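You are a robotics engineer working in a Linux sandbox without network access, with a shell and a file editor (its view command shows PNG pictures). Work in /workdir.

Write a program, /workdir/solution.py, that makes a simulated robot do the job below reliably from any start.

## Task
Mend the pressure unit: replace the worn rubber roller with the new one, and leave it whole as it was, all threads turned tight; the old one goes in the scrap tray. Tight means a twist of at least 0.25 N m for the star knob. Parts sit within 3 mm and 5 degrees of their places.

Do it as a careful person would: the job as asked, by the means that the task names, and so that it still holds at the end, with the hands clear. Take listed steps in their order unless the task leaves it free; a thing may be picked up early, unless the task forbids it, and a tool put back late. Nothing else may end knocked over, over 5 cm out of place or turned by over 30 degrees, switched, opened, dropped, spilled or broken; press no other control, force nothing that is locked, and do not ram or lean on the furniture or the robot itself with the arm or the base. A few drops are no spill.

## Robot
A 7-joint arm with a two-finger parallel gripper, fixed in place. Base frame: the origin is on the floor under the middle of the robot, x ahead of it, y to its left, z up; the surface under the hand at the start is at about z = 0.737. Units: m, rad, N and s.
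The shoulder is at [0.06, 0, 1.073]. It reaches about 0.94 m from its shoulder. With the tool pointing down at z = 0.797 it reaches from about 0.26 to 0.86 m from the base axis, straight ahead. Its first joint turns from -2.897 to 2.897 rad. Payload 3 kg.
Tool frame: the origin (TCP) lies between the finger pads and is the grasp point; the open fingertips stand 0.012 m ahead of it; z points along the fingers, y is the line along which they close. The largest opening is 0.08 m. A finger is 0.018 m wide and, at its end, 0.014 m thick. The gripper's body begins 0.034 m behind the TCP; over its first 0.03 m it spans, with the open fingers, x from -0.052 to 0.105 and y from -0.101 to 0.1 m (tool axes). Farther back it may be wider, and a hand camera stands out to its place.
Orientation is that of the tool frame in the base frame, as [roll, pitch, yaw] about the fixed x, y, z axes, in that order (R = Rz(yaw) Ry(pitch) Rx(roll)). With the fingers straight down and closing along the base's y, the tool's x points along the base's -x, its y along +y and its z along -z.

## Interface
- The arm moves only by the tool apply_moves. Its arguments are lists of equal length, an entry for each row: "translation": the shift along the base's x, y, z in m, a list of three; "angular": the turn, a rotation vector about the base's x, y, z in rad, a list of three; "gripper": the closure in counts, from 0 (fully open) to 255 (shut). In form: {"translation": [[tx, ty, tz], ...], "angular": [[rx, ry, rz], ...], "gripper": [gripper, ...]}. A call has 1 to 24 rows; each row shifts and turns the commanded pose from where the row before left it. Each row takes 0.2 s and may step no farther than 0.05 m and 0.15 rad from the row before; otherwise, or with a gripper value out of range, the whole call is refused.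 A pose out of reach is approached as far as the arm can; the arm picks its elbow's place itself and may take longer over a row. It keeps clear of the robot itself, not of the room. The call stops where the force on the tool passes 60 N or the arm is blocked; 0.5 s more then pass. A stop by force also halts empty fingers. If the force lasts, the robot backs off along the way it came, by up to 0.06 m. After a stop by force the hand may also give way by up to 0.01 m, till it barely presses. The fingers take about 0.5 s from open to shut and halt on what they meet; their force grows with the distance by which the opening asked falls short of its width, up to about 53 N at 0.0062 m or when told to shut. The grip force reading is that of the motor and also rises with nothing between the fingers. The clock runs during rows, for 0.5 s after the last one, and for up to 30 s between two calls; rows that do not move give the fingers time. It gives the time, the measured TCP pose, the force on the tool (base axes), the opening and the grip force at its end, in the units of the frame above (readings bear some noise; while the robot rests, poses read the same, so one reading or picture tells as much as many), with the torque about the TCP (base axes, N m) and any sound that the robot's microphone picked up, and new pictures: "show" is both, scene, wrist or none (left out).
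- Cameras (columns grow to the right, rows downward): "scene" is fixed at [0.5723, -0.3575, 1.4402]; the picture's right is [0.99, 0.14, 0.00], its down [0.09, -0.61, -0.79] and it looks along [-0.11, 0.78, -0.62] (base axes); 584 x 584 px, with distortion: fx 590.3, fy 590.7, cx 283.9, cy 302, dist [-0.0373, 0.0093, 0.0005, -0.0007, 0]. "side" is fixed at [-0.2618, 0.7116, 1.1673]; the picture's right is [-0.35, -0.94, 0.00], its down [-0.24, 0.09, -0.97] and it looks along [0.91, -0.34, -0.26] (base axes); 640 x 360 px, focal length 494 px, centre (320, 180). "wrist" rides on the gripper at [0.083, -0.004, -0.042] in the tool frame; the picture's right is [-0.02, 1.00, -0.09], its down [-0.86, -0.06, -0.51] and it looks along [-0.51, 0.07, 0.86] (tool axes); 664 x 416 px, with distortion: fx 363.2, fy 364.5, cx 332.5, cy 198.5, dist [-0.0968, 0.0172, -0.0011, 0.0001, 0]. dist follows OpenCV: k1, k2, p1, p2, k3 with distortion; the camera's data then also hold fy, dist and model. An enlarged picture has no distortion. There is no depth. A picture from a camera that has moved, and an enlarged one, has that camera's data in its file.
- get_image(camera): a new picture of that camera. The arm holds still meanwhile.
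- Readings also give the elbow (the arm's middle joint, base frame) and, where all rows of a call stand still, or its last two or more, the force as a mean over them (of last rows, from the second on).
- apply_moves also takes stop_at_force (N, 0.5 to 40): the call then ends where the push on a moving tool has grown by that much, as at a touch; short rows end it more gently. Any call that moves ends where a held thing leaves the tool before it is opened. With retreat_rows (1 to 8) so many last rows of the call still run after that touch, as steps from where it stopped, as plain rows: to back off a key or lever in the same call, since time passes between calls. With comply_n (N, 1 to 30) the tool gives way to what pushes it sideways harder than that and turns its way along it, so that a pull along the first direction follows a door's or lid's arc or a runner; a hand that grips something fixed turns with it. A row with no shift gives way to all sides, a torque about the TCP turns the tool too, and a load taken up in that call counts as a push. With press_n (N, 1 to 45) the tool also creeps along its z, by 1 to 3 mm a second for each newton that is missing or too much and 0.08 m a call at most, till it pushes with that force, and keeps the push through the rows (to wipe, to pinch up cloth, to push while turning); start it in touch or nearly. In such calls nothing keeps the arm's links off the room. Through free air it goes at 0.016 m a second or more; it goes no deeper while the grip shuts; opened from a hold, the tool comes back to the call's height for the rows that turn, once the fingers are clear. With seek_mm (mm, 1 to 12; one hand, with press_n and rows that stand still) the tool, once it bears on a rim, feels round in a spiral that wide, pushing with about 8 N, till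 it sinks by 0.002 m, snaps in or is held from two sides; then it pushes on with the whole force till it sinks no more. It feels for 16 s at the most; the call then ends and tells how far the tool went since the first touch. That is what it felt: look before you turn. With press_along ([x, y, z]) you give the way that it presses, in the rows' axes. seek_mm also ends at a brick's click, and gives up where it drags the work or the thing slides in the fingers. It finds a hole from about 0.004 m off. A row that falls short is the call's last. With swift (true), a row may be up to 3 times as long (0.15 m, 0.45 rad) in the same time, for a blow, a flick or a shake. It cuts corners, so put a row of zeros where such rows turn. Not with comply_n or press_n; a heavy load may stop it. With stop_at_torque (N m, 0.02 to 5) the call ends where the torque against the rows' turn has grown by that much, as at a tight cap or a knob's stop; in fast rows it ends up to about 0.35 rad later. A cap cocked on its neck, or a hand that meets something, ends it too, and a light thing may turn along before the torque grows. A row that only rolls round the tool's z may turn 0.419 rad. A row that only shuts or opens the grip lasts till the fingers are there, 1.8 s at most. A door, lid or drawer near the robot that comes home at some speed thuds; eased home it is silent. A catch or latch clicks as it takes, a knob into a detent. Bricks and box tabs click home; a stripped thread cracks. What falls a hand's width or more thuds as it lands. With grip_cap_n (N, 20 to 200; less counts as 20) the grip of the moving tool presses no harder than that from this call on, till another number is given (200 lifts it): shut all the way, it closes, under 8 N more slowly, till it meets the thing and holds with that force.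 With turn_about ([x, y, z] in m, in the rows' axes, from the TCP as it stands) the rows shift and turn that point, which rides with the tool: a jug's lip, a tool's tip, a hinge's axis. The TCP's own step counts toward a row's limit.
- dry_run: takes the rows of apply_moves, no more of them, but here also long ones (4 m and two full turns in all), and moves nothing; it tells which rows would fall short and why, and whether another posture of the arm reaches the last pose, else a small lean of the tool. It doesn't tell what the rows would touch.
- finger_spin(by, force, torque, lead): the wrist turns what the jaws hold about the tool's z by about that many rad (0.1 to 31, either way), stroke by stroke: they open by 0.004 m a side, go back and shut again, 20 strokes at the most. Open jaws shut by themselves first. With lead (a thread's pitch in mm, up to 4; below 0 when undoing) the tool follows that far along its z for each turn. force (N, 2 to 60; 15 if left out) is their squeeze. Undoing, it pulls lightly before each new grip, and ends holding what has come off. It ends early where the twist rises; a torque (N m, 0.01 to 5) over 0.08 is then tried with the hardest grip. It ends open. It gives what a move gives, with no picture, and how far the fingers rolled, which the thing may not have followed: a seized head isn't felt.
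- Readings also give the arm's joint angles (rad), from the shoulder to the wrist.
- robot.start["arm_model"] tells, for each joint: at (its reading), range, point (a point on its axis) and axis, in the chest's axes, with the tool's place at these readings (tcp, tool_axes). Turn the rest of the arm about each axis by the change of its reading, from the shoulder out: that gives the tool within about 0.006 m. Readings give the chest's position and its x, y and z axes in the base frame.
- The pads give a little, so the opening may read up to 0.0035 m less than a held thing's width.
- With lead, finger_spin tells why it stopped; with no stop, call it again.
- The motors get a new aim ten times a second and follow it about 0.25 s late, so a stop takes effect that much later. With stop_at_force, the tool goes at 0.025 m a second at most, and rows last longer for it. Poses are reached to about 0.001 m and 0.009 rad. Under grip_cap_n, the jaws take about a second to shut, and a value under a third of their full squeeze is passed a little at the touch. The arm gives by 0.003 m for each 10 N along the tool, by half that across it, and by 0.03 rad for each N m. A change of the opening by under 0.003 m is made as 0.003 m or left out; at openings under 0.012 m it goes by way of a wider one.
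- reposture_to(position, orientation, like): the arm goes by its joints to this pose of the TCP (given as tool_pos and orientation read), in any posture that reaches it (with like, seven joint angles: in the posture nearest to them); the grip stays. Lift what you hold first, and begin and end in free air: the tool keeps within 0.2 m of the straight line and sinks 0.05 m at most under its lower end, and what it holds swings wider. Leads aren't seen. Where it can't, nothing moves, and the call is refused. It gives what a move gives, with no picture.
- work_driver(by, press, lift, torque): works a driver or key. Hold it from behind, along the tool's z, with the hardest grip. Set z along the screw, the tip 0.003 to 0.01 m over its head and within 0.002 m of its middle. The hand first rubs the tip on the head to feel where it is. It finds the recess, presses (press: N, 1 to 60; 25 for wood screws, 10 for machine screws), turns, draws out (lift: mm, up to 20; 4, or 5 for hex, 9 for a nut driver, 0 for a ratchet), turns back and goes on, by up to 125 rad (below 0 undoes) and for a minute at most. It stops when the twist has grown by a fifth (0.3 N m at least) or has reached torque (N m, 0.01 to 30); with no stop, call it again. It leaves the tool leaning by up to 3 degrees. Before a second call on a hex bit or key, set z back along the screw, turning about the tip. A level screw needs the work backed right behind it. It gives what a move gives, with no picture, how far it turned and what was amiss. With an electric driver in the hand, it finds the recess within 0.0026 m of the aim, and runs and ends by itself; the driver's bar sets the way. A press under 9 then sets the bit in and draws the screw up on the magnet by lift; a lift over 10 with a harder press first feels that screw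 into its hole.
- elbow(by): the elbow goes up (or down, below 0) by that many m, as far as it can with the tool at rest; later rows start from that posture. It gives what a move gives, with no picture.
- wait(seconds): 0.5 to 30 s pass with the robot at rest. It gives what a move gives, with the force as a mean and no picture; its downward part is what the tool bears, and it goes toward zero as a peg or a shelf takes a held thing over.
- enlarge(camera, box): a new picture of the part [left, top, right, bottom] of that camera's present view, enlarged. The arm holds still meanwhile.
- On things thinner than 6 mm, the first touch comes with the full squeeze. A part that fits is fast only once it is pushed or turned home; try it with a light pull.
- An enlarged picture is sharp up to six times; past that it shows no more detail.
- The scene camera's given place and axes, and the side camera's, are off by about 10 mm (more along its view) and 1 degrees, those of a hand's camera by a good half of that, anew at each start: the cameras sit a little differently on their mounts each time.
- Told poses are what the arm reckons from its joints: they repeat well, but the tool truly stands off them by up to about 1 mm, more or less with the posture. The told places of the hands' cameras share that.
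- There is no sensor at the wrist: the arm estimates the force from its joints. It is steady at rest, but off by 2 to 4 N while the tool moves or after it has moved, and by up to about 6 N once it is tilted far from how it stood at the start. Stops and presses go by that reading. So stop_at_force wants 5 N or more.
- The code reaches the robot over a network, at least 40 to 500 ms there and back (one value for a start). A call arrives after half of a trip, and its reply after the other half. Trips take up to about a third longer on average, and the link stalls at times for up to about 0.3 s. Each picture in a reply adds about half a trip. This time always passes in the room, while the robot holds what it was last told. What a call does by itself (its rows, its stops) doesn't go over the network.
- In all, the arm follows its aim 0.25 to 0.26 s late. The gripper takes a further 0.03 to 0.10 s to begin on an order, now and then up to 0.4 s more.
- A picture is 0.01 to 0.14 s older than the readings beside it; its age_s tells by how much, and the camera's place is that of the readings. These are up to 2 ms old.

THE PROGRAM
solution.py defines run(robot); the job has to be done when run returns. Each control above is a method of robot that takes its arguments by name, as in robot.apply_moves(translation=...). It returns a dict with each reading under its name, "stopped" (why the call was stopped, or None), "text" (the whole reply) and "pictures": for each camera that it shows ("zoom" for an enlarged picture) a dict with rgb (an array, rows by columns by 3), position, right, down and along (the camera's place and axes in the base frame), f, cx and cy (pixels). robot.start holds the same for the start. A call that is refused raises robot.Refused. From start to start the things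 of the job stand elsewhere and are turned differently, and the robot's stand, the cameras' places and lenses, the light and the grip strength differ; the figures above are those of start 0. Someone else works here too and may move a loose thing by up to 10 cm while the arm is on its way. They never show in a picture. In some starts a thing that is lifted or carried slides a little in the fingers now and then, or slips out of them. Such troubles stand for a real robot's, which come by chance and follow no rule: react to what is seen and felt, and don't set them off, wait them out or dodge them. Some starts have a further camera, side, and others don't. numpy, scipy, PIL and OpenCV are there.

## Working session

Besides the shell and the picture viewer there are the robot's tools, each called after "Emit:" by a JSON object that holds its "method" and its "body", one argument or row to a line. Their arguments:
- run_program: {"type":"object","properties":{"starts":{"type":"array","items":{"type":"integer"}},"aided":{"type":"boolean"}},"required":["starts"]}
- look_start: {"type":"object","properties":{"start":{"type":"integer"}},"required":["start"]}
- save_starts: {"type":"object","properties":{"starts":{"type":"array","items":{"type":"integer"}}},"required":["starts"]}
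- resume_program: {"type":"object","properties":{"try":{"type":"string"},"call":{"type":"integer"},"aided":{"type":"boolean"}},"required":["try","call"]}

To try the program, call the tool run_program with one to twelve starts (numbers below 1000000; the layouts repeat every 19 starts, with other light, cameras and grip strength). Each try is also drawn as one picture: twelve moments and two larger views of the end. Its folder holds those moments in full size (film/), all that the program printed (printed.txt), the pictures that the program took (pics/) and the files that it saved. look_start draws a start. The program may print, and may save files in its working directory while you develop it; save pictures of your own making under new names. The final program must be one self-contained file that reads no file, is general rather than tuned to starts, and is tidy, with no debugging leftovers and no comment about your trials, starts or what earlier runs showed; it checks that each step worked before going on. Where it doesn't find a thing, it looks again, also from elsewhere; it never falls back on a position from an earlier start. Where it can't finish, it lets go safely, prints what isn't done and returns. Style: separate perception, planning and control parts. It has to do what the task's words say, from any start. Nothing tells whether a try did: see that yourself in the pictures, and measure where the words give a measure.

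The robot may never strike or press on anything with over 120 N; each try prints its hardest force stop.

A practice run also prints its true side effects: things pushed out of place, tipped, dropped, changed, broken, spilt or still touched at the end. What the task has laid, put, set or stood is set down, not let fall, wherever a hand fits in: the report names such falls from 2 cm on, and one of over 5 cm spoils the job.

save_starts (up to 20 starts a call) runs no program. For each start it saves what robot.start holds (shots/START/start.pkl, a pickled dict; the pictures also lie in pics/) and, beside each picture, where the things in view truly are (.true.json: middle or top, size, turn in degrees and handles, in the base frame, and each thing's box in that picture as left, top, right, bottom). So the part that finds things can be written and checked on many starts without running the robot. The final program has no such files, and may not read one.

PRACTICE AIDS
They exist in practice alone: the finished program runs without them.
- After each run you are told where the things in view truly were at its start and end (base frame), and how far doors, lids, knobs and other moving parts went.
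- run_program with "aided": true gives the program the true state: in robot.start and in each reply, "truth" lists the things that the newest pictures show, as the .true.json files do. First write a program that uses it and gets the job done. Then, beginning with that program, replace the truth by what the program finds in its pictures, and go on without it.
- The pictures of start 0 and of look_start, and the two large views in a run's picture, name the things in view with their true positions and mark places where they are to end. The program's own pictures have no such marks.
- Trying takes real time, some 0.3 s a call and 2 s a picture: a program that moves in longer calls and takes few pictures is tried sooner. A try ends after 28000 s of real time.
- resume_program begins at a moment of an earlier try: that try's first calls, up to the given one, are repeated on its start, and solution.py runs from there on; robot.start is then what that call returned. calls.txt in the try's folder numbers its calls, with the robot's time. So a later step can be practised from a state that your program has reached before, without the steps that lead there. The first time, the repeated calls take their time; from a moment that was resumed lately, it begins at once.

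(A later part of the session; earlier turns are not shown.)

Emit:
{"method": "run_program", "body": {
  "starts": [19,21,23,26,27,29,30,32,33,34],
  "aided": true
}}

```text
start 19: the program ran to its end; ended at 527 s after 224 calls; force stops 0; side effects: none; picture: runs/014_start19/film.png
truly, at the start (base frame, m): new roller middle [0.662, 0.282, 0.755], turned 33.0 degrees; brass collar middle [0.478, 0.486, 0.797], turned -49.0 degrees; steel roller middle [0.515, 0.443, 0.779], turned -49.0 degrees; steel roller middle [0.544, 0.409, 0.779], turned -49.0 degrees; bridge plate middle [0.51, 0.449, 0.81], turned -49.0 degrees; finger guard middle [0.51, 0.449, 0.81], turned -49.0 degrees; star knob middle [0.45, 0.518, 0.832], turned 87.0 degrees; star knob middle [0.569, 0.38, 0.833], turned -106.0 degrees; worn rubber roller middle [0.478, 0.486, 0.773], turned -49.0 degrees; scrap top [0.758, 0.214, 0.741], turned -55.0 degrees; roller base middle [0.51, 0.449, 0.784], turned -49.0 degrees
truly, at the end (base frame, m): new roller middle [0.662, 0.282, 0.755], turned 33.0 degrees; steel roller middle [0.514, 0.443, 0.779], turned -49.0 degrees; steel roller middle [0.543, 0.409, 0.779], turned -49.0 degrees; bridge plate middle [0.624, 0.101, 0.743], turned -49.0 degrees; finger guard middle [0.265, 0.582, 0.746], turned -49.0 degrees; star knob middle [0.339, 0.7, 0.752], turned -72.0 degrees; star knob middle [0.566, 0.261, 0.751], turned -128.0 degrees; worn rubber roller middle [0.478, 0.486, 0.773], turned -49.0 degrees; scrap top [0.758, 0.214, 0.741], turned -55.0 degrees; scrap tray middle [0.758, 0.214, 0.751], turned -55.0 degrees; roller base middle [0.509, 0.449, 0.784], turned -49.0 degrees
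drops True
Trying again, as the first star knob slipped out of the fingers.
Trying again, as the bridge plate slipped out of the fingers.
Trying again, as the hand has no room at the collar.
Trying again, as the hand has no room at the collar.
Trying again, as the hand has no room at the collar.
Trying again, as the hand has no room at the collar.
Trying again, as the hand has no room at the collar.
Giving up, as the hand has no room at the collar. Not done: take off the collar; put the worn roller in the scrap tray; fit the new roller; fit the collar; fit the bridge plate; fit the finger guard; fit the first star knob; fit the second star knob; see that the worn roller is still in the scrap tray.
cpu 113 calls 224 pics 34

start 21: the program ran to its end; ended at 559 s after 260 calls; force stops 0; side effects: none; picture: runs/014_start21/film.png
truly, at the start (base frame, m): new roller middle [0.481, 0.605, 0.752], turned -62.0 degrees; steel roller middle [0.289, 0.681, 0.776], turned 11.0 degrees; steel roller middle [0.334, 0.69, 0.776], turned 11.0 degrees; bridge plate middle [0.282, 0.68, 0.808], turned 11.0 degrees; finger guard middle [0.282, 0.68, 0.808], turned 11.0 degrees; star knob middle [0.19, 0.663, 0.83], turned 11.0 degrees; star knob middle [0.373, 0.697, 0.832], turned -136.0 degrees; worn rubber roller middle [0.233, 0.671, 0.77], turned 11.0 degrees; scrap top [0.633, 0.616, 0.737], turned -3.0 degrees
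truly, at the end (base frame, m): new roller middle [0.481, 0.605, 0.752], turned -62.0 degrees; brass collar middle [0.23, 0.679, 0.795], turned 20.0 degrees; steel roller middle [0.284, 0.699, 0.776], turned 23.0 degrees; steel roller middle [0.326, 0.715, 0.776], turned 20.0 degrees; bridge plate middle [0.211, 0.522, 0.739], turned 20.0 degrees; finger guard middle [-0.076, 0.611, 0.742], turned 20.0 degrees; star knob middle [0.107, 0.63, 0.747], turned -155.0 degrees; star knob middle [0.375, 0.602, 0.747], turned -132.0 degrees; worn rubber roller middle [0.23, 0.679, 0.77], turned 20.0 degrees; scrap top [0.633, 0.616, 0.737], turned -3.0 degrees; roller base middle [0.276, 0.696, 0.781], turned 21.0 degrees
drops True
Trying again, as the first star knob slipped out of the fingers.
The unit isn't seen where it was; looking for it.
Trying again, as the bridge plate slipped out of the fingers.
Trying again, as the bridge plate slipped out of the fingers.
Trying again, as the bridge plate slipped out of the fingers.
Trying again, as the hand has no room at the collar.
Trying again, as the hand has no room at the collar.
Trying again, as the hand has no room at the collar.
Trying again, as the hand has no room at the collar.
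Trying again, as the hand has no room at the collar.
Giving up, as the hand has no room at the collar. Not done: take off the collar; put the worn roller in the scrap tray; fit the new roller; fit the collar; fit the bridge plate; fit the finger guard; fit the first star knob; fit the second star knob; see that the worn roller is still in the scrap tray.
cpu 99 calls 260 pics 35

start 23: the program ran to its end; ended at 470 s after 214 calls; force stops 1, the hardest at 78 N; side effects: pu base was pushed out of place; picture: runs/014_start23/film.png
truly, at the start (base frame, m): new roller middle [0.409, 0.559, 0.753], turned -85.0 degrees; steel roller middle [0.185, 0.62, 0.777], turned -7.0 degrees; steel roller middle [0.229, 0.615, 0.777], turned -7.0 degrees; bridge plate middle [0.177, 0.621, 0.808], turned -7.0 degrees; finger guard middle [0.177, 0.621, 0.808], turned -7.0 degrees; star knob middle [0.086, 0.632, 0.832], turned -35.0 degrees; star knob middle [0.268, 0.61, 0.83], turned -7.0 degrees; worn rubber roller middle [0.129, 0.627, 0.771], turned -7.0 degrees; scrap top [0.522, 0.614, 0.739], turned 10.0 degrees; scrap tray middle [0.522, 0.614, 0.751], turned 10.0 degrees; roller base middle [0.177, 0.621, 0.782], turned -7.0 degrees; roller leaflet middle [0.324, 0.799, 0.868], turned 2.0 degrees
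truly, at the end (base frame, m): new roller middle [0.409, 0.559, 0.753], turned -85.0 degrees; brass collar middle [-0.202, 0.655, 0.795], turned -9.0 degrees; steel roller middle [-0.146, 0.645, 0.777], turned -3.0 degrees; steel roller middle [-0.102, 0.637, 0.777], turned -9.0 degrees; bridge plate middle [-0.194, 0.576, 0.741], turned -5.0 degrees; finger guard middle [-0.102, 0.508, 0.744], turned -10.0 degrees; star knob middle [-0.063, 0.692, 0.749], turned -5.0 degrees; star knob middle [0.323, 0.52, 0.749], turned -7.0 degrees; worn rubber roller middle [-0.202, 0.655, 0.771], turned -9.0 degrees; scrap top [0.522, 0.614, 0.739], turned 10.0 degrees; roller base middle [-0.154, 0.646, 0.782], turned -10.0 degrees
drops True
Trying again, as the second star knob slipped out of the fingers.
Trying again, as the finger guard slipped out of the fingers.
Trying again, as the arm was stopped on its way.
Trying again, as the bridge plate slipped out of the fingers.
Trying again, as the hand has no room at the bridge plate.
Trying again, as the hand has no room at the bridge plate.
Trying again, as the hand has no room at the bridge plate.
Giving up, as the hand has no room at the bridge plate. Not done: take off the bridge plate; take off the collar; put the worn roller in the scrap tray; fit the new roller; fit the collar; fit the bridge plate; fit the finger guard; fit the first star knob; fit the second star knob; see that the worn roller is still in the scrap tray.
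cpu 69 calls 214 pics 26

start 26: the program ran to its end; ended at 536 s after 262 calls; force stops 0; side effects: none; picture: runs/014_start26/film.png
truly, at the start (base frame, m): new roller middle [0.713, 0.338, 0.752], turned -115.0 degrees; steel roller middle [0.474, 0.426, 0.777], turned -36.0 degrees; steel roller middle [0.512, 0.399, 0.777], turned -36.0 degrees; bridge plate middle [0.468, 0.43, 0.809], turned -36.0 degrees; finger guard middle [0.468, 0.43, 0.809], turned -36.0 degrees; star knob middle [0.391, 0.486, 0.833], turned 91.0 degrees; star knob middle [0.546, 0.375, 0.832], turned -36.0 degrees; worn rubber roller middle [0.427, 0.46, 0.77], turned -36.0 degrees; scrap top [0.725, 0.173, 0.737], turned -45.0 degrees; roller base middle [0.468, 0.43, 0.782], turned -36.0 degrees
truly, at the end (base frame, m): new roller middle [0.713, 0.338, 0.752], turned -115.0 degrees; brass collar middle [0.37, 0.357, 0.74], turned -94.0 degrees; steel roller middle [0.475, 0.425, 0.777], turned -36.0 degrees; steel roller middle [0.513, 0.398, 0.777], turned -36.0 degrees; bridge plate middle [0.665, 0.046, 0.739], turned -36.0 degrees; finger guard middle [0.209, 0.441, 0.742], turned -36.0 degrees; star knob middle [0.334, 0.733, 0.747], turned 62.0 degrees; star knob middle [0.622, 0.296, 0.747], turned 112.0 degrees; worn rubber roller middle [0.427, 0.459, 0.77], turned -36.0 degrees; scrap top [0.725, 0.173, 0.737], turned -45.0 degrees; roller base middle [0.469, 0.43, 0.782], turned -36.0 degrees; scrap tray middle [0.725, 0.173, 0.748], turned -45.0 degrees
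drops True
Trying again, as the first star knob slipped out of the fingers.
Trying again, as the first star knob slipped out of the fingers.
Trying again, as the first star knob slipped out of the fingers.
Trying again, as the collar slipped out of the fingers.
Trying again, as the collar slipped out of the fingers.
Trying again, as the hand has no room at the collar.
Trying again, as the hand has no room at the collar.
Trying again, as the hand has no room at the collar.
Giving up, as the hand has no room at the collar. Not done: take off the collar; put the worn roller in the scrap tray; fit the new roller; fit the collar; fit the bridge plate; fit the finger guard; fit the first star knob; fit the second star knob; see that the worn roller is still in the scrap tray.
cpu 68 calls 262 pics 35

start 27: the program ran to its end; ended at 337 s after 165 calls; force stops 0; side effects: none; picture: runs/014_start27/film.png
truly, at the start (base frame, m): new roller middle [0.414, 0.423, 0.751], turned 93.0 degrees; steel roller middle [0.175, 0.543, 0.776], turned -3.0 degrees; steel roller middle [0.221, 0.541, 0.776], turned -3.0 degrees; bridge plate middle [0.168, 0.544, 0.807], turned -3.0 degrees; finger guard middle [0.168, 0.544, 0.807], turned -3.0 degrees; star knob middle [0.075, 0.548, 0.829], turned 114.0 degrees; star knob middle [0.26, 0.539, 0.829], turned -3.0 degrees; worn rubber roller middle [0.119, 0.546, 0.769], turned -3.0 degrees; scrap top [0.522, 0.494, 0.737], turned -7.0 degrees; roller base middle [0.168, 0.544, 0.78], turned -3.0 degrees; roller leaflet middle [0.22, 0.755, 0.866], turned -9.0 degrees
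truly, at the end (base frame, m): new roller middle [0.414, 0.423, 0.751], turned 93.0 degrees; brass collar middle [0.118, 0.545, 0.794], turned -3.0 degrees; steel roller middle [0.175, 0.543, 0.776], turned -3.0 degrees; steel roller middle [0.22, 0.541, 0.776], turned -3.0 degrees; bridge plate middle [-0.159, 0.437, 0.739], turned -2.0 degrees; finger guard middle [-0.193, 0.559, 0.742], turned -3.0 degrees; star knob middle [-0.014, 0.511, 0.747], turned 151.0 degrees; star knob middle [0.347, 0.516, 0.747], turned 20.0 degrees; worn rubber roller middle [0.118, 0.545, 0.769], turned -3.0 degrees; scrap top [0.522, 0.494, 0.737], turned -7.0 degrees; roller base middle [0.167, 0.543, 0.78], turned -3.0 degrees
drops True
Trying again, as the hand has no room at the collar.
Trying again, as the hand has no room at the collar.
Trying again, as the hand has no room at the collar.
Trying again, as the hand has no room at the collar.
Trying again, as the hand has no room at the collar.
Giving up, as the hand has no room at the collar. Not done: take off the collar; put the worn roller in the scrap tray; fit the new roller; fit the collar; fit the bridge plate; fit the finger guard; fit the first star knob; fit the second star knob; see that the worn roller is still in the scrap tray.
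cpu 43 calls 165 pics 17

start 29: the program ran to its end; ended at 571 s after 246 calls; force stops 0; side effects: none; picture: runs/014_start29/film.png
truly, at the start (base frame, m): new roller middle [0.462, 0.602, 0.748], turned -124.0 degrees; brass collar middle [0.215, 0.727, 0.79], turned -14.0 degrees; steel roller middle [0.269, 0.714, 0.773], turned -14.0 degrees; steel roller middle [0.312, 0.703, 0.773], turned -14.0 degrees; bridge plate middle [0.262, 0.715, 0.803], turned -14.0 degrees; finger guard middle [0.262, 0.715, 0.803], turned -14.0 degrees; star knob middle [0.174, 0.737, 0.825], turned -14.0 degrees; star knob middle [0.35, 0.694, 0.827], turned -160.0 degrees; worn rubber roller middle [0.215, 0.727, 0.766], turned -14.0 degrees; scrap top [0.587, 0.674, 0.735], turned -24.0 degrees
truly, at the end (base frame, m): new roller middle [0.462, 0.602, 0.748], turned -124.0 degrees; brass collar middle [0.215, 0.728, 0.79], turned -13.0 degrees; steel roller middle [0.269, 0.715, 0.773], turned -13.0 degrees; steel roller middle [0.312, 0.704, 0.773], turned -13.0 degrees; bridge plate middle [0.623, 0.507, 0.736], turned -13.0 degrees; finger guard middle [0.113, 0.527, 0.739], turned -13.0 degrees; star knob middle [0.018, 0.654, 0.744], turned 151.0 degrees; star knob middle [0.291, 0.57, 0.744], turned -23.0 degrees; worn rubber roller middle [0.215, 0.728, 0.766], turned -13.0 degrees; scrap tray middle [0.587, 0.674, 0.745], turned -24.0 degrees; roller base middle [0.262, 0.716, 0.777], turned -13.0 degrees
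drops True
Trying again, as the first star knob slipped out of the fingers.
Trying again, as the first star knob slipped out of the fingers.
The first star knob isn't seen where it was; looking for it.
The first star knob isn't seen where it was; looking for it.
Trying again, as the second star knob slipped out of the fingers.
Trying again, as the finger guard slipped out of the fingers.
Trying again, as the bridge plate slipped out of the fingers.
Trying again, as the hand has no room at the collar.
Trying again, as the hand has no room at the collar.
Trying again, as the hand has no room at the collar.
Trying again, as the hand has no room at the collar.
Trying again, as the hand has no room at the collar.
Giving up, as the hand has no room at the collar. Not done: take off the collar; put the worn roller in the scrap tray; fit the new roller; fit the collar; fit the bridge plate; fit the finger guard; fit the first star knob; fit the second star knob; see that the worn roller is still in the scrap tray.
cpu 107 calls 246 pics 38

start 30: the program ran to its end; ended at 332 s after 164 calls; force stops 0; side effects: none; picture: runs/014_start30/film.png
truly, at the start (base frame, m): new roller middle [0.184, -0.463, 0.756], turned -77.0 degrees; steel roller middle [0.37, -0.437, 0.781], turned -123.0 degrees; steel roller middle [0.346, -0.475, 0.781], turned -123.0 degrees; bridge plate middle [0.374, -0.431, 0.812], turned -123.0 degrees; finger guard middle [0.374, -0.431, 0.812], turned -123.0 degrees; star knob middle [0.424, -0.353, 0.834], turned -123.0 degrees; star knob middle [0.324, -0.508, 0.834], turned 34.0 degrees; worn rubber roller middle [0.4, -0.39, 0.774], turned -123.0 degrees; scrap top [0.17, -0.665, 0.743], turned -132.0 degrees
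truly, at the end (base frame, m): new roller middle [0.184, -0.463, 0.756], turned -77.0 degrees; brass collar middle [0.401, -0.39, 0.799], turned -123.0 degrees; steel roller middle [0.371, -0.437, 0.781], turned -123.0 degrees; steel roller middle [0.346, -0.475, 0.781], turned -123.0 degrees; bridge plate middle [0.571, -0.129, 0.744], turned -123.0 degrees; finger guard middle [0.344, -0.22, 0.747], turned -123.0 degrees; star knob middle [0.457, -0.269, 0.752], turned 168.0 degrees; star knob middle [0.252, -0.4, 0.752], turned 129.0 degrees; worn rubber roller middle [0.401, -0.39, 0.774], turned -123.0 degrees; scrap top [0.17, -0.665, 0.743], turned -132.0 degrees; roller leaflet middle [0.598, -0.495, 0.871], turned -124.0 degrees; roller base middle [0.375, -0.431, 0.785], turned -123.0 degrees
drops False
Trying again, as the hand has no room at the collar.
Trying again, as the hand has no room at the collar.
Trying again, as the hand has no room at the collar.
Trying again, as the hand has no room at the collar.
Trying again, as the hand has no room at the collar.
Giving up, as the hand has no room at the collar. Not done: take off the collar; put the worn roller in the scrap tray; fit the new roller; fit the collar; fit the bridge plate; fit the finger guard; fit the first star knob; fit the second star knob; see that the worn roller is still in the scrap tray.
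cpu 44 calls 164 pics 17

start 32: the program ran to its end; ended at 360 s after 187 calls; force stops 0; side effects: none; picture: runs/014_start32/film.png
truly, at the start (base frame, m): new roller middle [0.602, 0.316, 0.757], turned -103.0 degrees; brass collar middle [0.443, 0.559, 0.8], turned -58.0 degrees; steel roller middle [0.473, 0.511, 0.782], turned -58.0 degrees; steel roller middle [0.498, 0.472, 0.782], turned -58.0 degrees; bridge plate middle [0.469, 0.517, 0.813], turned -58.0 degrees; finger guard middle [0.469, 0.517, 0.813], turned -58.0 degrees; star knob middle [0.42, 0.596, 0.837], turned -145.0 degrees; star knob middle [0.519, 0.438, 0.836], turned 47.0 degrees; worn rubber roller middle [0.443, 0.559, 0.775], turned -58.0 degrees; scrap top [0.735, 0.255, 0.743], turned -58.0 degrees
truly, at the end (base frame, m): new roller middle [0.602, 0.316, 0.757], turned -103.0 degrees; brass collar middle [0.444, 0.559, 0.8], turned -58.0 degrees; steel roller middle [0.474, 0.51, 0.782], turned -58.0 degrees; steel roller middle [0.498, 0.472, 0.782], turned -58.0 degrees; bridge plate middle [0.198, 0.725, 0.745], turned -58.0 degrees; finger guard middle [0.314, 0.467, 0.748], turned -58.0 degrees; star knob middle [0.342, 0.648, 0.753], turned 102.0 degrees; star knob middle [0.498, 0.322, 0.753], turned -94.0 degrees; worn rubber roller middle [0.444, 0.559, 0.775], turned -58.0 degrees; scrap top [0.735, 0.255, 0.743], turned -58.0 degrees; roller base middle [0.47, 0.517, 0.787], turned -58.0 degrees
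drops False
Trying again, as the hand has no room at the collar.
Trying again, as the hand has no room at the collar.
Trying again, as the hand has no room at the collar.
Trying again, as the hand has no room at the collar.
Trying again, as the hand has no room at the collar.
Giving up, as the hand has no room at the collar. Not done: take off the collar; put the worn roller in the scrap tray; fit the new roller; fit the collar; fit the bridge plate; fit the finger guard; fit the first star knob; fit the second star knob; see that the worn roller is still in the scrap tray.
cpu 45 calls 187 pics 17

start 33: the program ran to its end; ended at 398 s after 194 calls; force stops 0; side effects: pu bridge is still touched; picture: runs/014_start33/film.png
truly, at the start (base frame, m): new roller middle [0.272, 0.6, 0.753], turned -86.0 degrees; steel roller middle [0.115, 0.709, 0.778], turned 14.0 degrees; steel roller middle [0.159, 0.72, 0.778], turned 14.0 degrees; finger guard middle [0.108, 0.708, 0.809], turned 14.0 degrees; star knob middle [0.018, 0.686, 0.831], turned 14.0 degrees; star knob middle [0.198, 0.73, 0.834], turned -41.0 degrees; worn rubber roller middle [0.06, 0.696, 0.771], turned 14.0 degrees; scrap top [0.413, 0.7, 0.74], turned -163.0 degrees
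truly, at the end (base frame, m): new roller middle [0.272, 0.6, 0.753], turned -86.0 degrees; brass collar middle [0.06, 0.696, 0.796], turned 14.0 degrees; steel roller middle [0.115, 0.709, 0.778], turned 14.0 degrees; steel roller middle [0.16, 0.72, 0.778], turned 14.0 degrees; bridge plate middle [-0.207, 0.733, 0.916], turned 14.0 degrees; finger guard middle [0.007, 0.539, 0.744], turned 14.0 degrees; star knob middle [-0.061, 0.645, 0.749], turned -76.0 degrees; star knob middle [0.177, 0.6, 0.749], turned -60.0 degrees; worn rubber roller middle [0.06, 0.696, 0.771], turned 14.0 degrees; scrap top [0.413, 0.7, 0.74], turned -163.0 degrees; roller base middle [0.108, 0.708, 0.783], turned 14.0 degrees
drops True
Trying again, as the hand has no room at the collar.
Trying again, as the hand has no room at the collar.
Trying again, as the hand has no room at the collar.
Trying again, as the hand has no room at the collar.
Trying again, as the hand has no room at the collar.
Giving up, as the hand has no room at the collar. Not done: take off the collar; put the worn roller in the scrap tray; fit the new roller; fit the collar; fit the bridge plate; fit the finger guard; fit the first star knob; fit the second star knob; see that the worn roller is still in the scrap tray.
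cpu 41 calls 194 pics 17

start 34: the program ran to its end; ended at 897 s after 510 calls; force stops 0; side effects: none; picture: runs/014_start34/film.png
truly, at the start (base frame, m): new roller middle [0.732, 0.25, 0.756], turned -48.0 degrees; steel roller middle [0.557, 0.362, 0.782], turned -36.0 degrees; steel roller middle [0.595, 0.334, 0.782], turned -36.0 degrees; bridge plate middle [0.55, 0.367, 0.815], turned -36.0 degrees; finger guard middle [0.55, 0.367, 0.815], turned -36.0 degrees; star knob middle [0.472, 0.425, 0.838], turned -36.0 degrees; star knob middle [0.629, 0.309, 0.839], turned 102.0 degrees; worn rubber roller middle [0.509, 0.398, 0.775], turned -36.0 degrees; scrap top [0.807, 0.093, 0.742], turned -50.0 degrees; roller base middle [0.55, 0.367, 0.787], turned -36.0 degrees
truly, at the end (base frame, m): new roller middle [0.517, 0.403, 0.775], turned 14.0 degrees; brass collar middle [0.517, 0.402, 0.801], turned -38.0 degrees; steel roller middle [0.565, 0.366, 0.782], turned -38.0 degrees; steel roller middle [0.602, 0.337, 0.782], turned -38.0 degrees; bridge plate middle [0.558, 0.371, 0.815], turned -37.0 degrees; finger guard middle [0.559, 0.371, 0.815], turned -37.0 degrees; star knob middle [0.481, 0.43, 0.838], turned 33.0 degrees; star knob middle [0.636, 0.312, 0.838], turned 156.0 degrees; worn rubber roller middle [0.8, 0.082, 0.761], turned -5.0 degrees; scrap top [0.809, 0.093, 0.742], turned -50.0 degrees; scrap tray middle [0.809, 0.093, 0.753], turned -50.0 degrees; roller base middle [0.558, 0.371, 0.787], turned -37.0 degrees; roller leaflet middle [0.851, 0.487, 0.87], turned -50.0 degrees
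drops False
The new roller isn't seen where it was; looking for it.
Trying again, as the second star knob didn't go onto the unit.
The unit is mended.
cpu 53 calls 510 pics 52
```

```bash
cd /workdir && ls && wc -l src/*.py && cat src/a_head.py src/b_geom.py src/c_things.py
```

```text
__pycache__
build.py
dev
pics
runs
shots
solution.py
src
start0
view
   28 src/a_head.py
  252 src/b_geom.py
   98 src/c_things.py
  261 src/d_view.py
  262 src/e_world.py
  242 src/f_plan.py
   72 src/g_arm.py
  448 src/h_job.py
 1663 total
"""Mend the pressure unit: swap its worn rubber roller for the new one and build it up again.

The file has five parts: geometry, perception, planning, control and the job itself.
Things are found by fitting their outlines to the pictures of the wrist camera.
"""
from contextlib import suppress
from dataclasses import dataclass, replace
from functools import cached_property, lru_cache
from itertools import product

import cv2
import numpy as np
from scipy.optimize import least_squares
from scipy.spatial import ConvexHull
from scipy.spatial.transform import Rotation

MM = 0.001
X, Y, Z = np.eye(3)


class Trouble(Exception):
    """A step did not work out; it may be tried again after a new look."""


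class Blocked(Trouble):
    """The hand met something where nothing was known to be."""


# ====================================================================== geometry

def spin(vector):
    return Rotation.from_rotvec(vector).as_matrix()


def spin_of(matrix):
    return Rotation.from_matrix(matrix).as_rotvec()


def norm(vector):
    return float(np.linalg.norm(vector))


def normalised(vectors):
    return vectors / np.maximum(np.linalg.norm(vectors, axis=-1, keepdims=True), 1e-12)


def wrap(angle, period=2 * np.pi):
    return (angle + period / 2) % period - period / 2


def heading(vector):
    return float(np.arctan2(vector[1], vector[0]))


def level(angle):
    return np.array([np.cos(angle), np.sin(angle), 0.0])


def at_height(point, z):
    return np.array([point[0], point[1], z])


def along_track(corners, shares):
    """The points at these shares of the way through the corners, and the way's length."""
    marks = np.r_[0, np.cumsum(np.linalg.norm(np.diff(corners, axis=0), axis=1))]
    return np.column_stack([np.interp(np.multiply(shares, marks[-1]), marks, values) for values in corners.T]), marks[-1]


@dataclass(frozen=True, eq=False)
class Pose:
    """A frame: its origin p and its axes, the columns of R."""
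    p: np.ndarray
    R: np.ndarray

    def __matmul__(self, other):
        return Pose(self.p + self.R @ other.p, self.R @ other.R)

    def inverse(self):
        return Pose(-self.R.T @ self.p, self.R.T)

    def outward(self, points):
        return np.asarray(points) @ self.R.T + self.p

    def inward(self, points):
        return (np.asarray(points) - self.p) @ self.R

    def shifted(self, by):
        return Pose(self.p + by, self.R)

    def lifted_to(self, z):
        return Pose(at_height(self.p, z), self.R)

    def turned(self, vector, about=None):
        about = self.p if about is None else about
        turn = spin(vector)
        return Pose(about + turn @ (self.p - about), turn @ self.R)

    @property
    def yaw(self):
        return heading(self.R[:, 0])


ORIGIN = Pose(np.zeros(3), np.eye(3))


class Shape:
    """Edge samples (point, tangent, the normals of both faces) and convex blocks that fill the solid.

    A sharp edge shows whenever one of its faces does, a smooth one only as a silhouette.
    """

    def __init__(self, edges=np.zeros((0, 4, 3)), sharp=np.zeros(0, bool), blocks=()):
        self.edges, self.sharp, self.blocks = edges, sharp, list(blocks)

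    def __add__(self, other):
        return Shape(np.concatenate([self.edges, other.edges]), np.concatenate([self.sharp, other.sharp]),
                     self.blocks + other.blocks)

    def placed(self, mm=(0, 0, 0), R=np.eye(3)):
        pose = Pose(np.array(mm) * MM, R)
        edges = self.edges @ R.T
        edges[:, 0] += pose.p
        return Shape(edges, self.sharp, [pose.outward(block) for block in self.blocks])

    @cached_property
    def planes(self):
        return [np.unique(ConvexHull(block).equations.round(6), axis=0) for block in self.blocks]

    @cached_property
    def corners(self):
        return np.concatenate(self.blocks)

    @cached_property
    def skin(self):
        """Points along the edges, thinned out to one in about 5 mm."""
        points = np.concatenate([self.corners, self.edges[:, 0]])
        points = points[np.argsort(-points[:, 2], kind="stable")]
        return points[np.unique(np.round(points / (5 * MM)), axis=0, return_index=True)[1]]


def loft(rings, heights, spacing=2.5, creases=True, blocks=None):
    """The solid through counter-clockwise rings at rising heights, all in mm."""
    v = np.array([np.c_[ring, np.full(len(ring), z)] for ring, z in zip(rings, heights)], float) * MM
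    ahead = np.roll(v, -1, axis=1)
    sides = normalised(np.cross(ahead[:-1] - v[:-1], v[1:] - v[:-1]))
    caps = np.tile(Z, (1, v.shape[1], 1))
    faces = np.concatenate([-caps, sides, caps])
    around = np.stack([v, ahead, faces[:-1], faces[1:]], 2).reshape(-1, 4, 3)
    upward = np.stack([v[:-1], v[1:], sides, np.roll(sides, 1, axis=1)], 2).reshape(-1, 4, 3)
    edges = []
    for a, b, n1, n2 in np.concatenate([around, upward]):
        count = max(1, round(norm(b - a) / (spacing * MM)))
        edges += [(a + (b - a) * (k + 0.5) / count, normalised(b - a), n1, n2) for k in range(count)]
    edges = np.array(edges)
    sharp = creases & (np.sum(edges[:, 2] * edges[:, 3], 1) < 0.5)
    groups = [slice(None, None, 2 if v.shape[1] > 20 else 1)] if blocks is None else blocks
    return Shape(edges, sharp, [v[:, group].reshape(-1, 3) for group in groups])


def circle(radius, count=48):
    angles = np.arange(count) * 2 * np.pi / count
    return np.c_[radius * np.cos(angles), radius * np.sin(angles)]


def rectangle(length, width):
    return np.array([[-1, -1], [1, -1], [1, 1], [-1, 1]]) * [length / 2, width / 2]


def box(length, width, low, high, spacing=2.5):
    return loft([rectangle(length, width)] * 2, [low, high], spacing)


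def cylinder(radius, low, high, chamfer=0.0, count=48):
    if not chamfer:
        return loft([circle(radius, count)] * 2, [low, high])
    radii = [radius - chamfer, radius, radius, radius - chamfer]
    return loft([circle(r, count) for r in radii], [low, low + chamfer, high - chamfer, high])


def ring_mark(radius, z, facing, count=20):
    """A circle drawn on a flat face, such as the rim of a hole."""
    ring = np.c_[circle(radius, count), np.zeros(count)]
    normals = np.tile(facing * Z, (count, 1))
    return Shape(np.stack([(ring + z * Z) * MM, normalised(np.cross(Z, ring)), normals, normals], 1), np.ones(count, bool))


def bore(radius, low, high, x=0.0, count=20):
    return (ring_mark(radius, low, -1, count) + ring_mark(radius, high, 1, count)).placed((x, 0, 0))


def block(x, y, z):
    """A box between these limits (mm) that only takes up room and shows no edges."""
    return Shape(blocks=[np.array([[a, b, c] for a in x for b in y for c in z]) * MM])


@dataclass(frozen=True, eq=False)
class Body:
    """A shape at a pose and scale."""
    shape: Shape
    pose: Pose
    scale: float = 1.0

    def at(self, pose):
        return replace(self, pose=pose)

    @cached_property
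    def corners(self):
        return self.pose.outward(self.shape.corners * self.scale)

    @property
    def top(self):
        return float(self.corners[:, 2].max())

    @property
    def foot(self):
        return float(self.corners[:, 2].min())

    @property
    def middle(self):
        corners = self.shape.corners
        return self.pose.outward((corners.min(0) + corners.max(0)) / 2 * self.scale)

    @property
    def size(self):
        return float(np.ptp(self.shape.corners, axis=0).max() * self.scale)

    @property
    def tilt(self):
        return float(np.arccos(np.clip(self.pose.R[2, 2], -1, 1)))

    @cached_property
    def skin(self):
        return self.pose.outward(self.shape.skin * self.scale)

    @cached_property
    def bounds(self):
        return self.corners.min(0), self.corners.max(0)

    def resting_on(self, z):
        return self.at(self.pose.shifted((z - self.foot) * Z))

    def outline(self, eye):
        """Points and tangents of the edges that face the eye."""
        edges = self.shape.edges
        sight = self.pose.inward(eye) / self.scale - edges[:, 0]
        first, second = np.sum(sight * edges[:, 2], 1) > 0, np.sum(sight * edges[:, 3], 1) > 0
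        shown = (first != second) | (first & self.shape.sharp)
        return self.pose.outward(edges[shown, 0] * self.scale), edges[shown, 1] @ self.pose.R.T

    def hides(self, points, eye):
        """Which points lie behind or inside this body, seen from the eye."""
        start = self.pose.inward(points) / self.scale
        ray = self.pose.inward(eye) / self.scale - start
        hidden = np.zeros(len(points), bool)
        for planes in self.shape.planes:
            out = start @ planes[:, :3].T + planes[:, 3] + 0.1 * MM
            rate = ray @ planes[:, :3].T
            cut = -out / np.where(np.abs(rate) < 1e-12, 1e-12, rate)
            enter = np.where(rate <= -1e-12, cut, 0).max(1).clip(0)
            leave = np.where(rate > -1e-12, cut, 1).min(1).clip(max=1)
            hidden |= enter < leave
        return hidden

    def distance(self, points):
        """About how far each point is from this body; below zero inside it."""
        local = self.pose.inward(points) / self.scale
        return self.scale * np.min([(local @ p[:, :3].T + p[:, 3]).max(1) for p in self.shape.planes], axis=0)

    def gap(self, other, enough):
        """The clearance between two bodies, counted up to `enough`."""
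        for first, second in ((self, other), (other, self)):
            low, high = first.bounds
            if np.any(second.bounds[0] > high + abs(enough)) or np.any(second.bounds[1] < low - abs(enough)):
                break
            near = np.all((second.skin > low - abs(enough)) & (second.skin < high + abs(enough)), axis=1)
            if near.any():
                enough = min(enough, float(first.distance(second.skin[near]).min()))
        return enough


# ====================================================================== the things
# Nominal measures in mm; each shape has its origin in the middle of its foot and its length along x.

STUDS, STUD_TOP = (-98, 98), 100
AXLES, AXLE_TOP = (-52, 8, 56), 81
THREAD = 7.7
TRAY_RIM, TRAY_WALL = 30, 4

UNIT, TRAY, LEAFLET = "unit", "scrap tray", "leaflet"
KNOBS = ("first star knob", "second star knob")
GUARD, BRIDGE, COLLAR, WORN, NEW = "finger guard", "bridge plate", "collar", "worn roller", "new roller"


def base_shape(rubber_axle):
    shape = loft([rectangle(235.2, 96.7), rectangle(238, 99.5), rectangle(238, 99.5), rectangle(235.2, 96.7)],
                 [0, 1.4, 14.8, 16.2], spacing=4)
    for x in STUDS:
        shape += (cylinder(10, 16, 72, 0.8, 32) + cylinder(3.7, 72, STUD_TOP, 1.2, 20)).placed((x, 0, 0))
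    for x in AXLES:
        shape += cylinder(5.9, 19, AXLE_TOP, 1.2, 20).placed((x, 0, 0))
        if x != rubber_axle:
            shape += cylinder(18, 19, 71, 1.0).placed((x, 0, 0))
    return shape


def knob_shape():
    count = 72
    star = (17.4 + 1.4 * np.cos(np.arange(count) * 12 * np.pi / count))[:, None] * circle(1, count)
    lobes = [[(tip + side) % count for tip in (12 * k, 12 * k + 36) for side in (-2, 0, 2)] for k in range(3)]
    head = loft([star, star, 0.79 * star], [16, 26, 29], creases=False, blocks=lobes + [slice(6, None, 12)])
    return head + cylinder(9.8, 0, 16, count=32)


def guard_shape():
    section = np.array([[-23.5, 0], [-20.5, 0], [-20.5, 15], [20.5, 15], [20.5, 0], [23.5, 0], [23.5, 18], [-23.5, 18]])
    walls = [[0, 1, 2, 7], [2, 3, 6, 7], [3, 4, 5, 6]]
    channel = loft([section] * 2, [-115.5, 115.5], spacing=3, blocks=walls).placed(R=np.c_[Y, Z, X])
    return sum((bore(4.2, 15, 18, x) for x in STUDS), channel)


def bridge_shape():
    holes = [bore(3.85, 0, 12, x) for x in STUDS] + [bore(6.16, 0, 12, x) for x in AXLES]
    return sum(holes, box(226, 36, 0, 12, spacing=3))


def tray_shape(length, width):
    shape = box(length, width, 0, TRAY_WALL, spacing=5)
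    for side in (-0.5, 0.5):
        shape += box(length, TRAY_WALL, 0, TRAY_RIM, spacing=5).placed((0, side * (width - TRAY_WALL), 0))
        shape += box(TRAY_WALL, width, 0, TRAY_RIM, spacing=5).placed((side * (length - TRAY_WALL), 0, 0))
    return shape


def leaflet_shape():
    return box(423, 2, 0, 300, spacing=6).placed(R=spin(-0.52 * X))


@dataclass(frozen=True)
class Part:
    """A part that can be taken off the unit."""
    shape: Shape
    colour: str
    width: float        # between the fingers
    grip: float         # height of the grasp over its foot
    seat: float         # height of its foot over the table when it is fitted
    entry: float        # the same where it just meets the top of its pin
    symmetry: float     # the turn about its z after which it looks the same; 0 if it is round
    tips: tuple         # the rolls about its x in which it can also come to rest
    long: bool = False


ROLLER = cylinder(27, 0, 38, 1.0) + bore(11.1, 0, 38)
PARTS = {
    **dict.fromkeys(KNOBS, Part(knob_shape(), "dark", 37.6, 24, 87, STUD_TOP, np.pi / 3, (1.15, np.pi / 2, np.pi))),
    GUARD: Part(guard_shape(), "any", 47, 16, 69, STUD_TOP - 15, np.pi, (np.pi / 2, np.pi), long=True),
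    BRIDGE: Part(bridge_shape(), "any", 36, 12, 72, STUD_TOP, 2 * np.pi, (np.pi / 2,), long=True),
    COLLAR: Part(cylinder(14, 0, 14, 1.0) + bore(7.1, 0, 14), "any", 28, 14, 57, AXLE_TOP, 0, (np.pi / 2,)),
    WORN: Part(ROLLER, "dark", 54, 34, 19, AXLE_TOP, 0, (np.pi / 2,)),
    NEW: Part(ROLLER, "red", 54, 34, 19, AXLE_TOP, 0, (np.pi / 2,)),
}


def seat_place(name, rubber_axle):
    """Where the foot of a fitted part is in the unit's frame, in mm."""
    along = STUDS[KNOBS.index(name)] if name in KNOBS else 0 if PARTS[name].long else rubber_axle
    return np.array([along, 0, PARTS[name].seat])


@lru_cache(maxsize=None)
def unit_shape(rubber_axle, fitted):
    """The unit with these parts on it. Knobs only take up room, as their turn and height vary."""
    shape = base_shape(rubber_axle)
    for name in sorted(fitted):
        part = PARTS[name].shape.placed(seat_place(name, rubber_axle))
        shape += Shape(blocks=part.blocks) if name in KNOBS else part
    return shape
```

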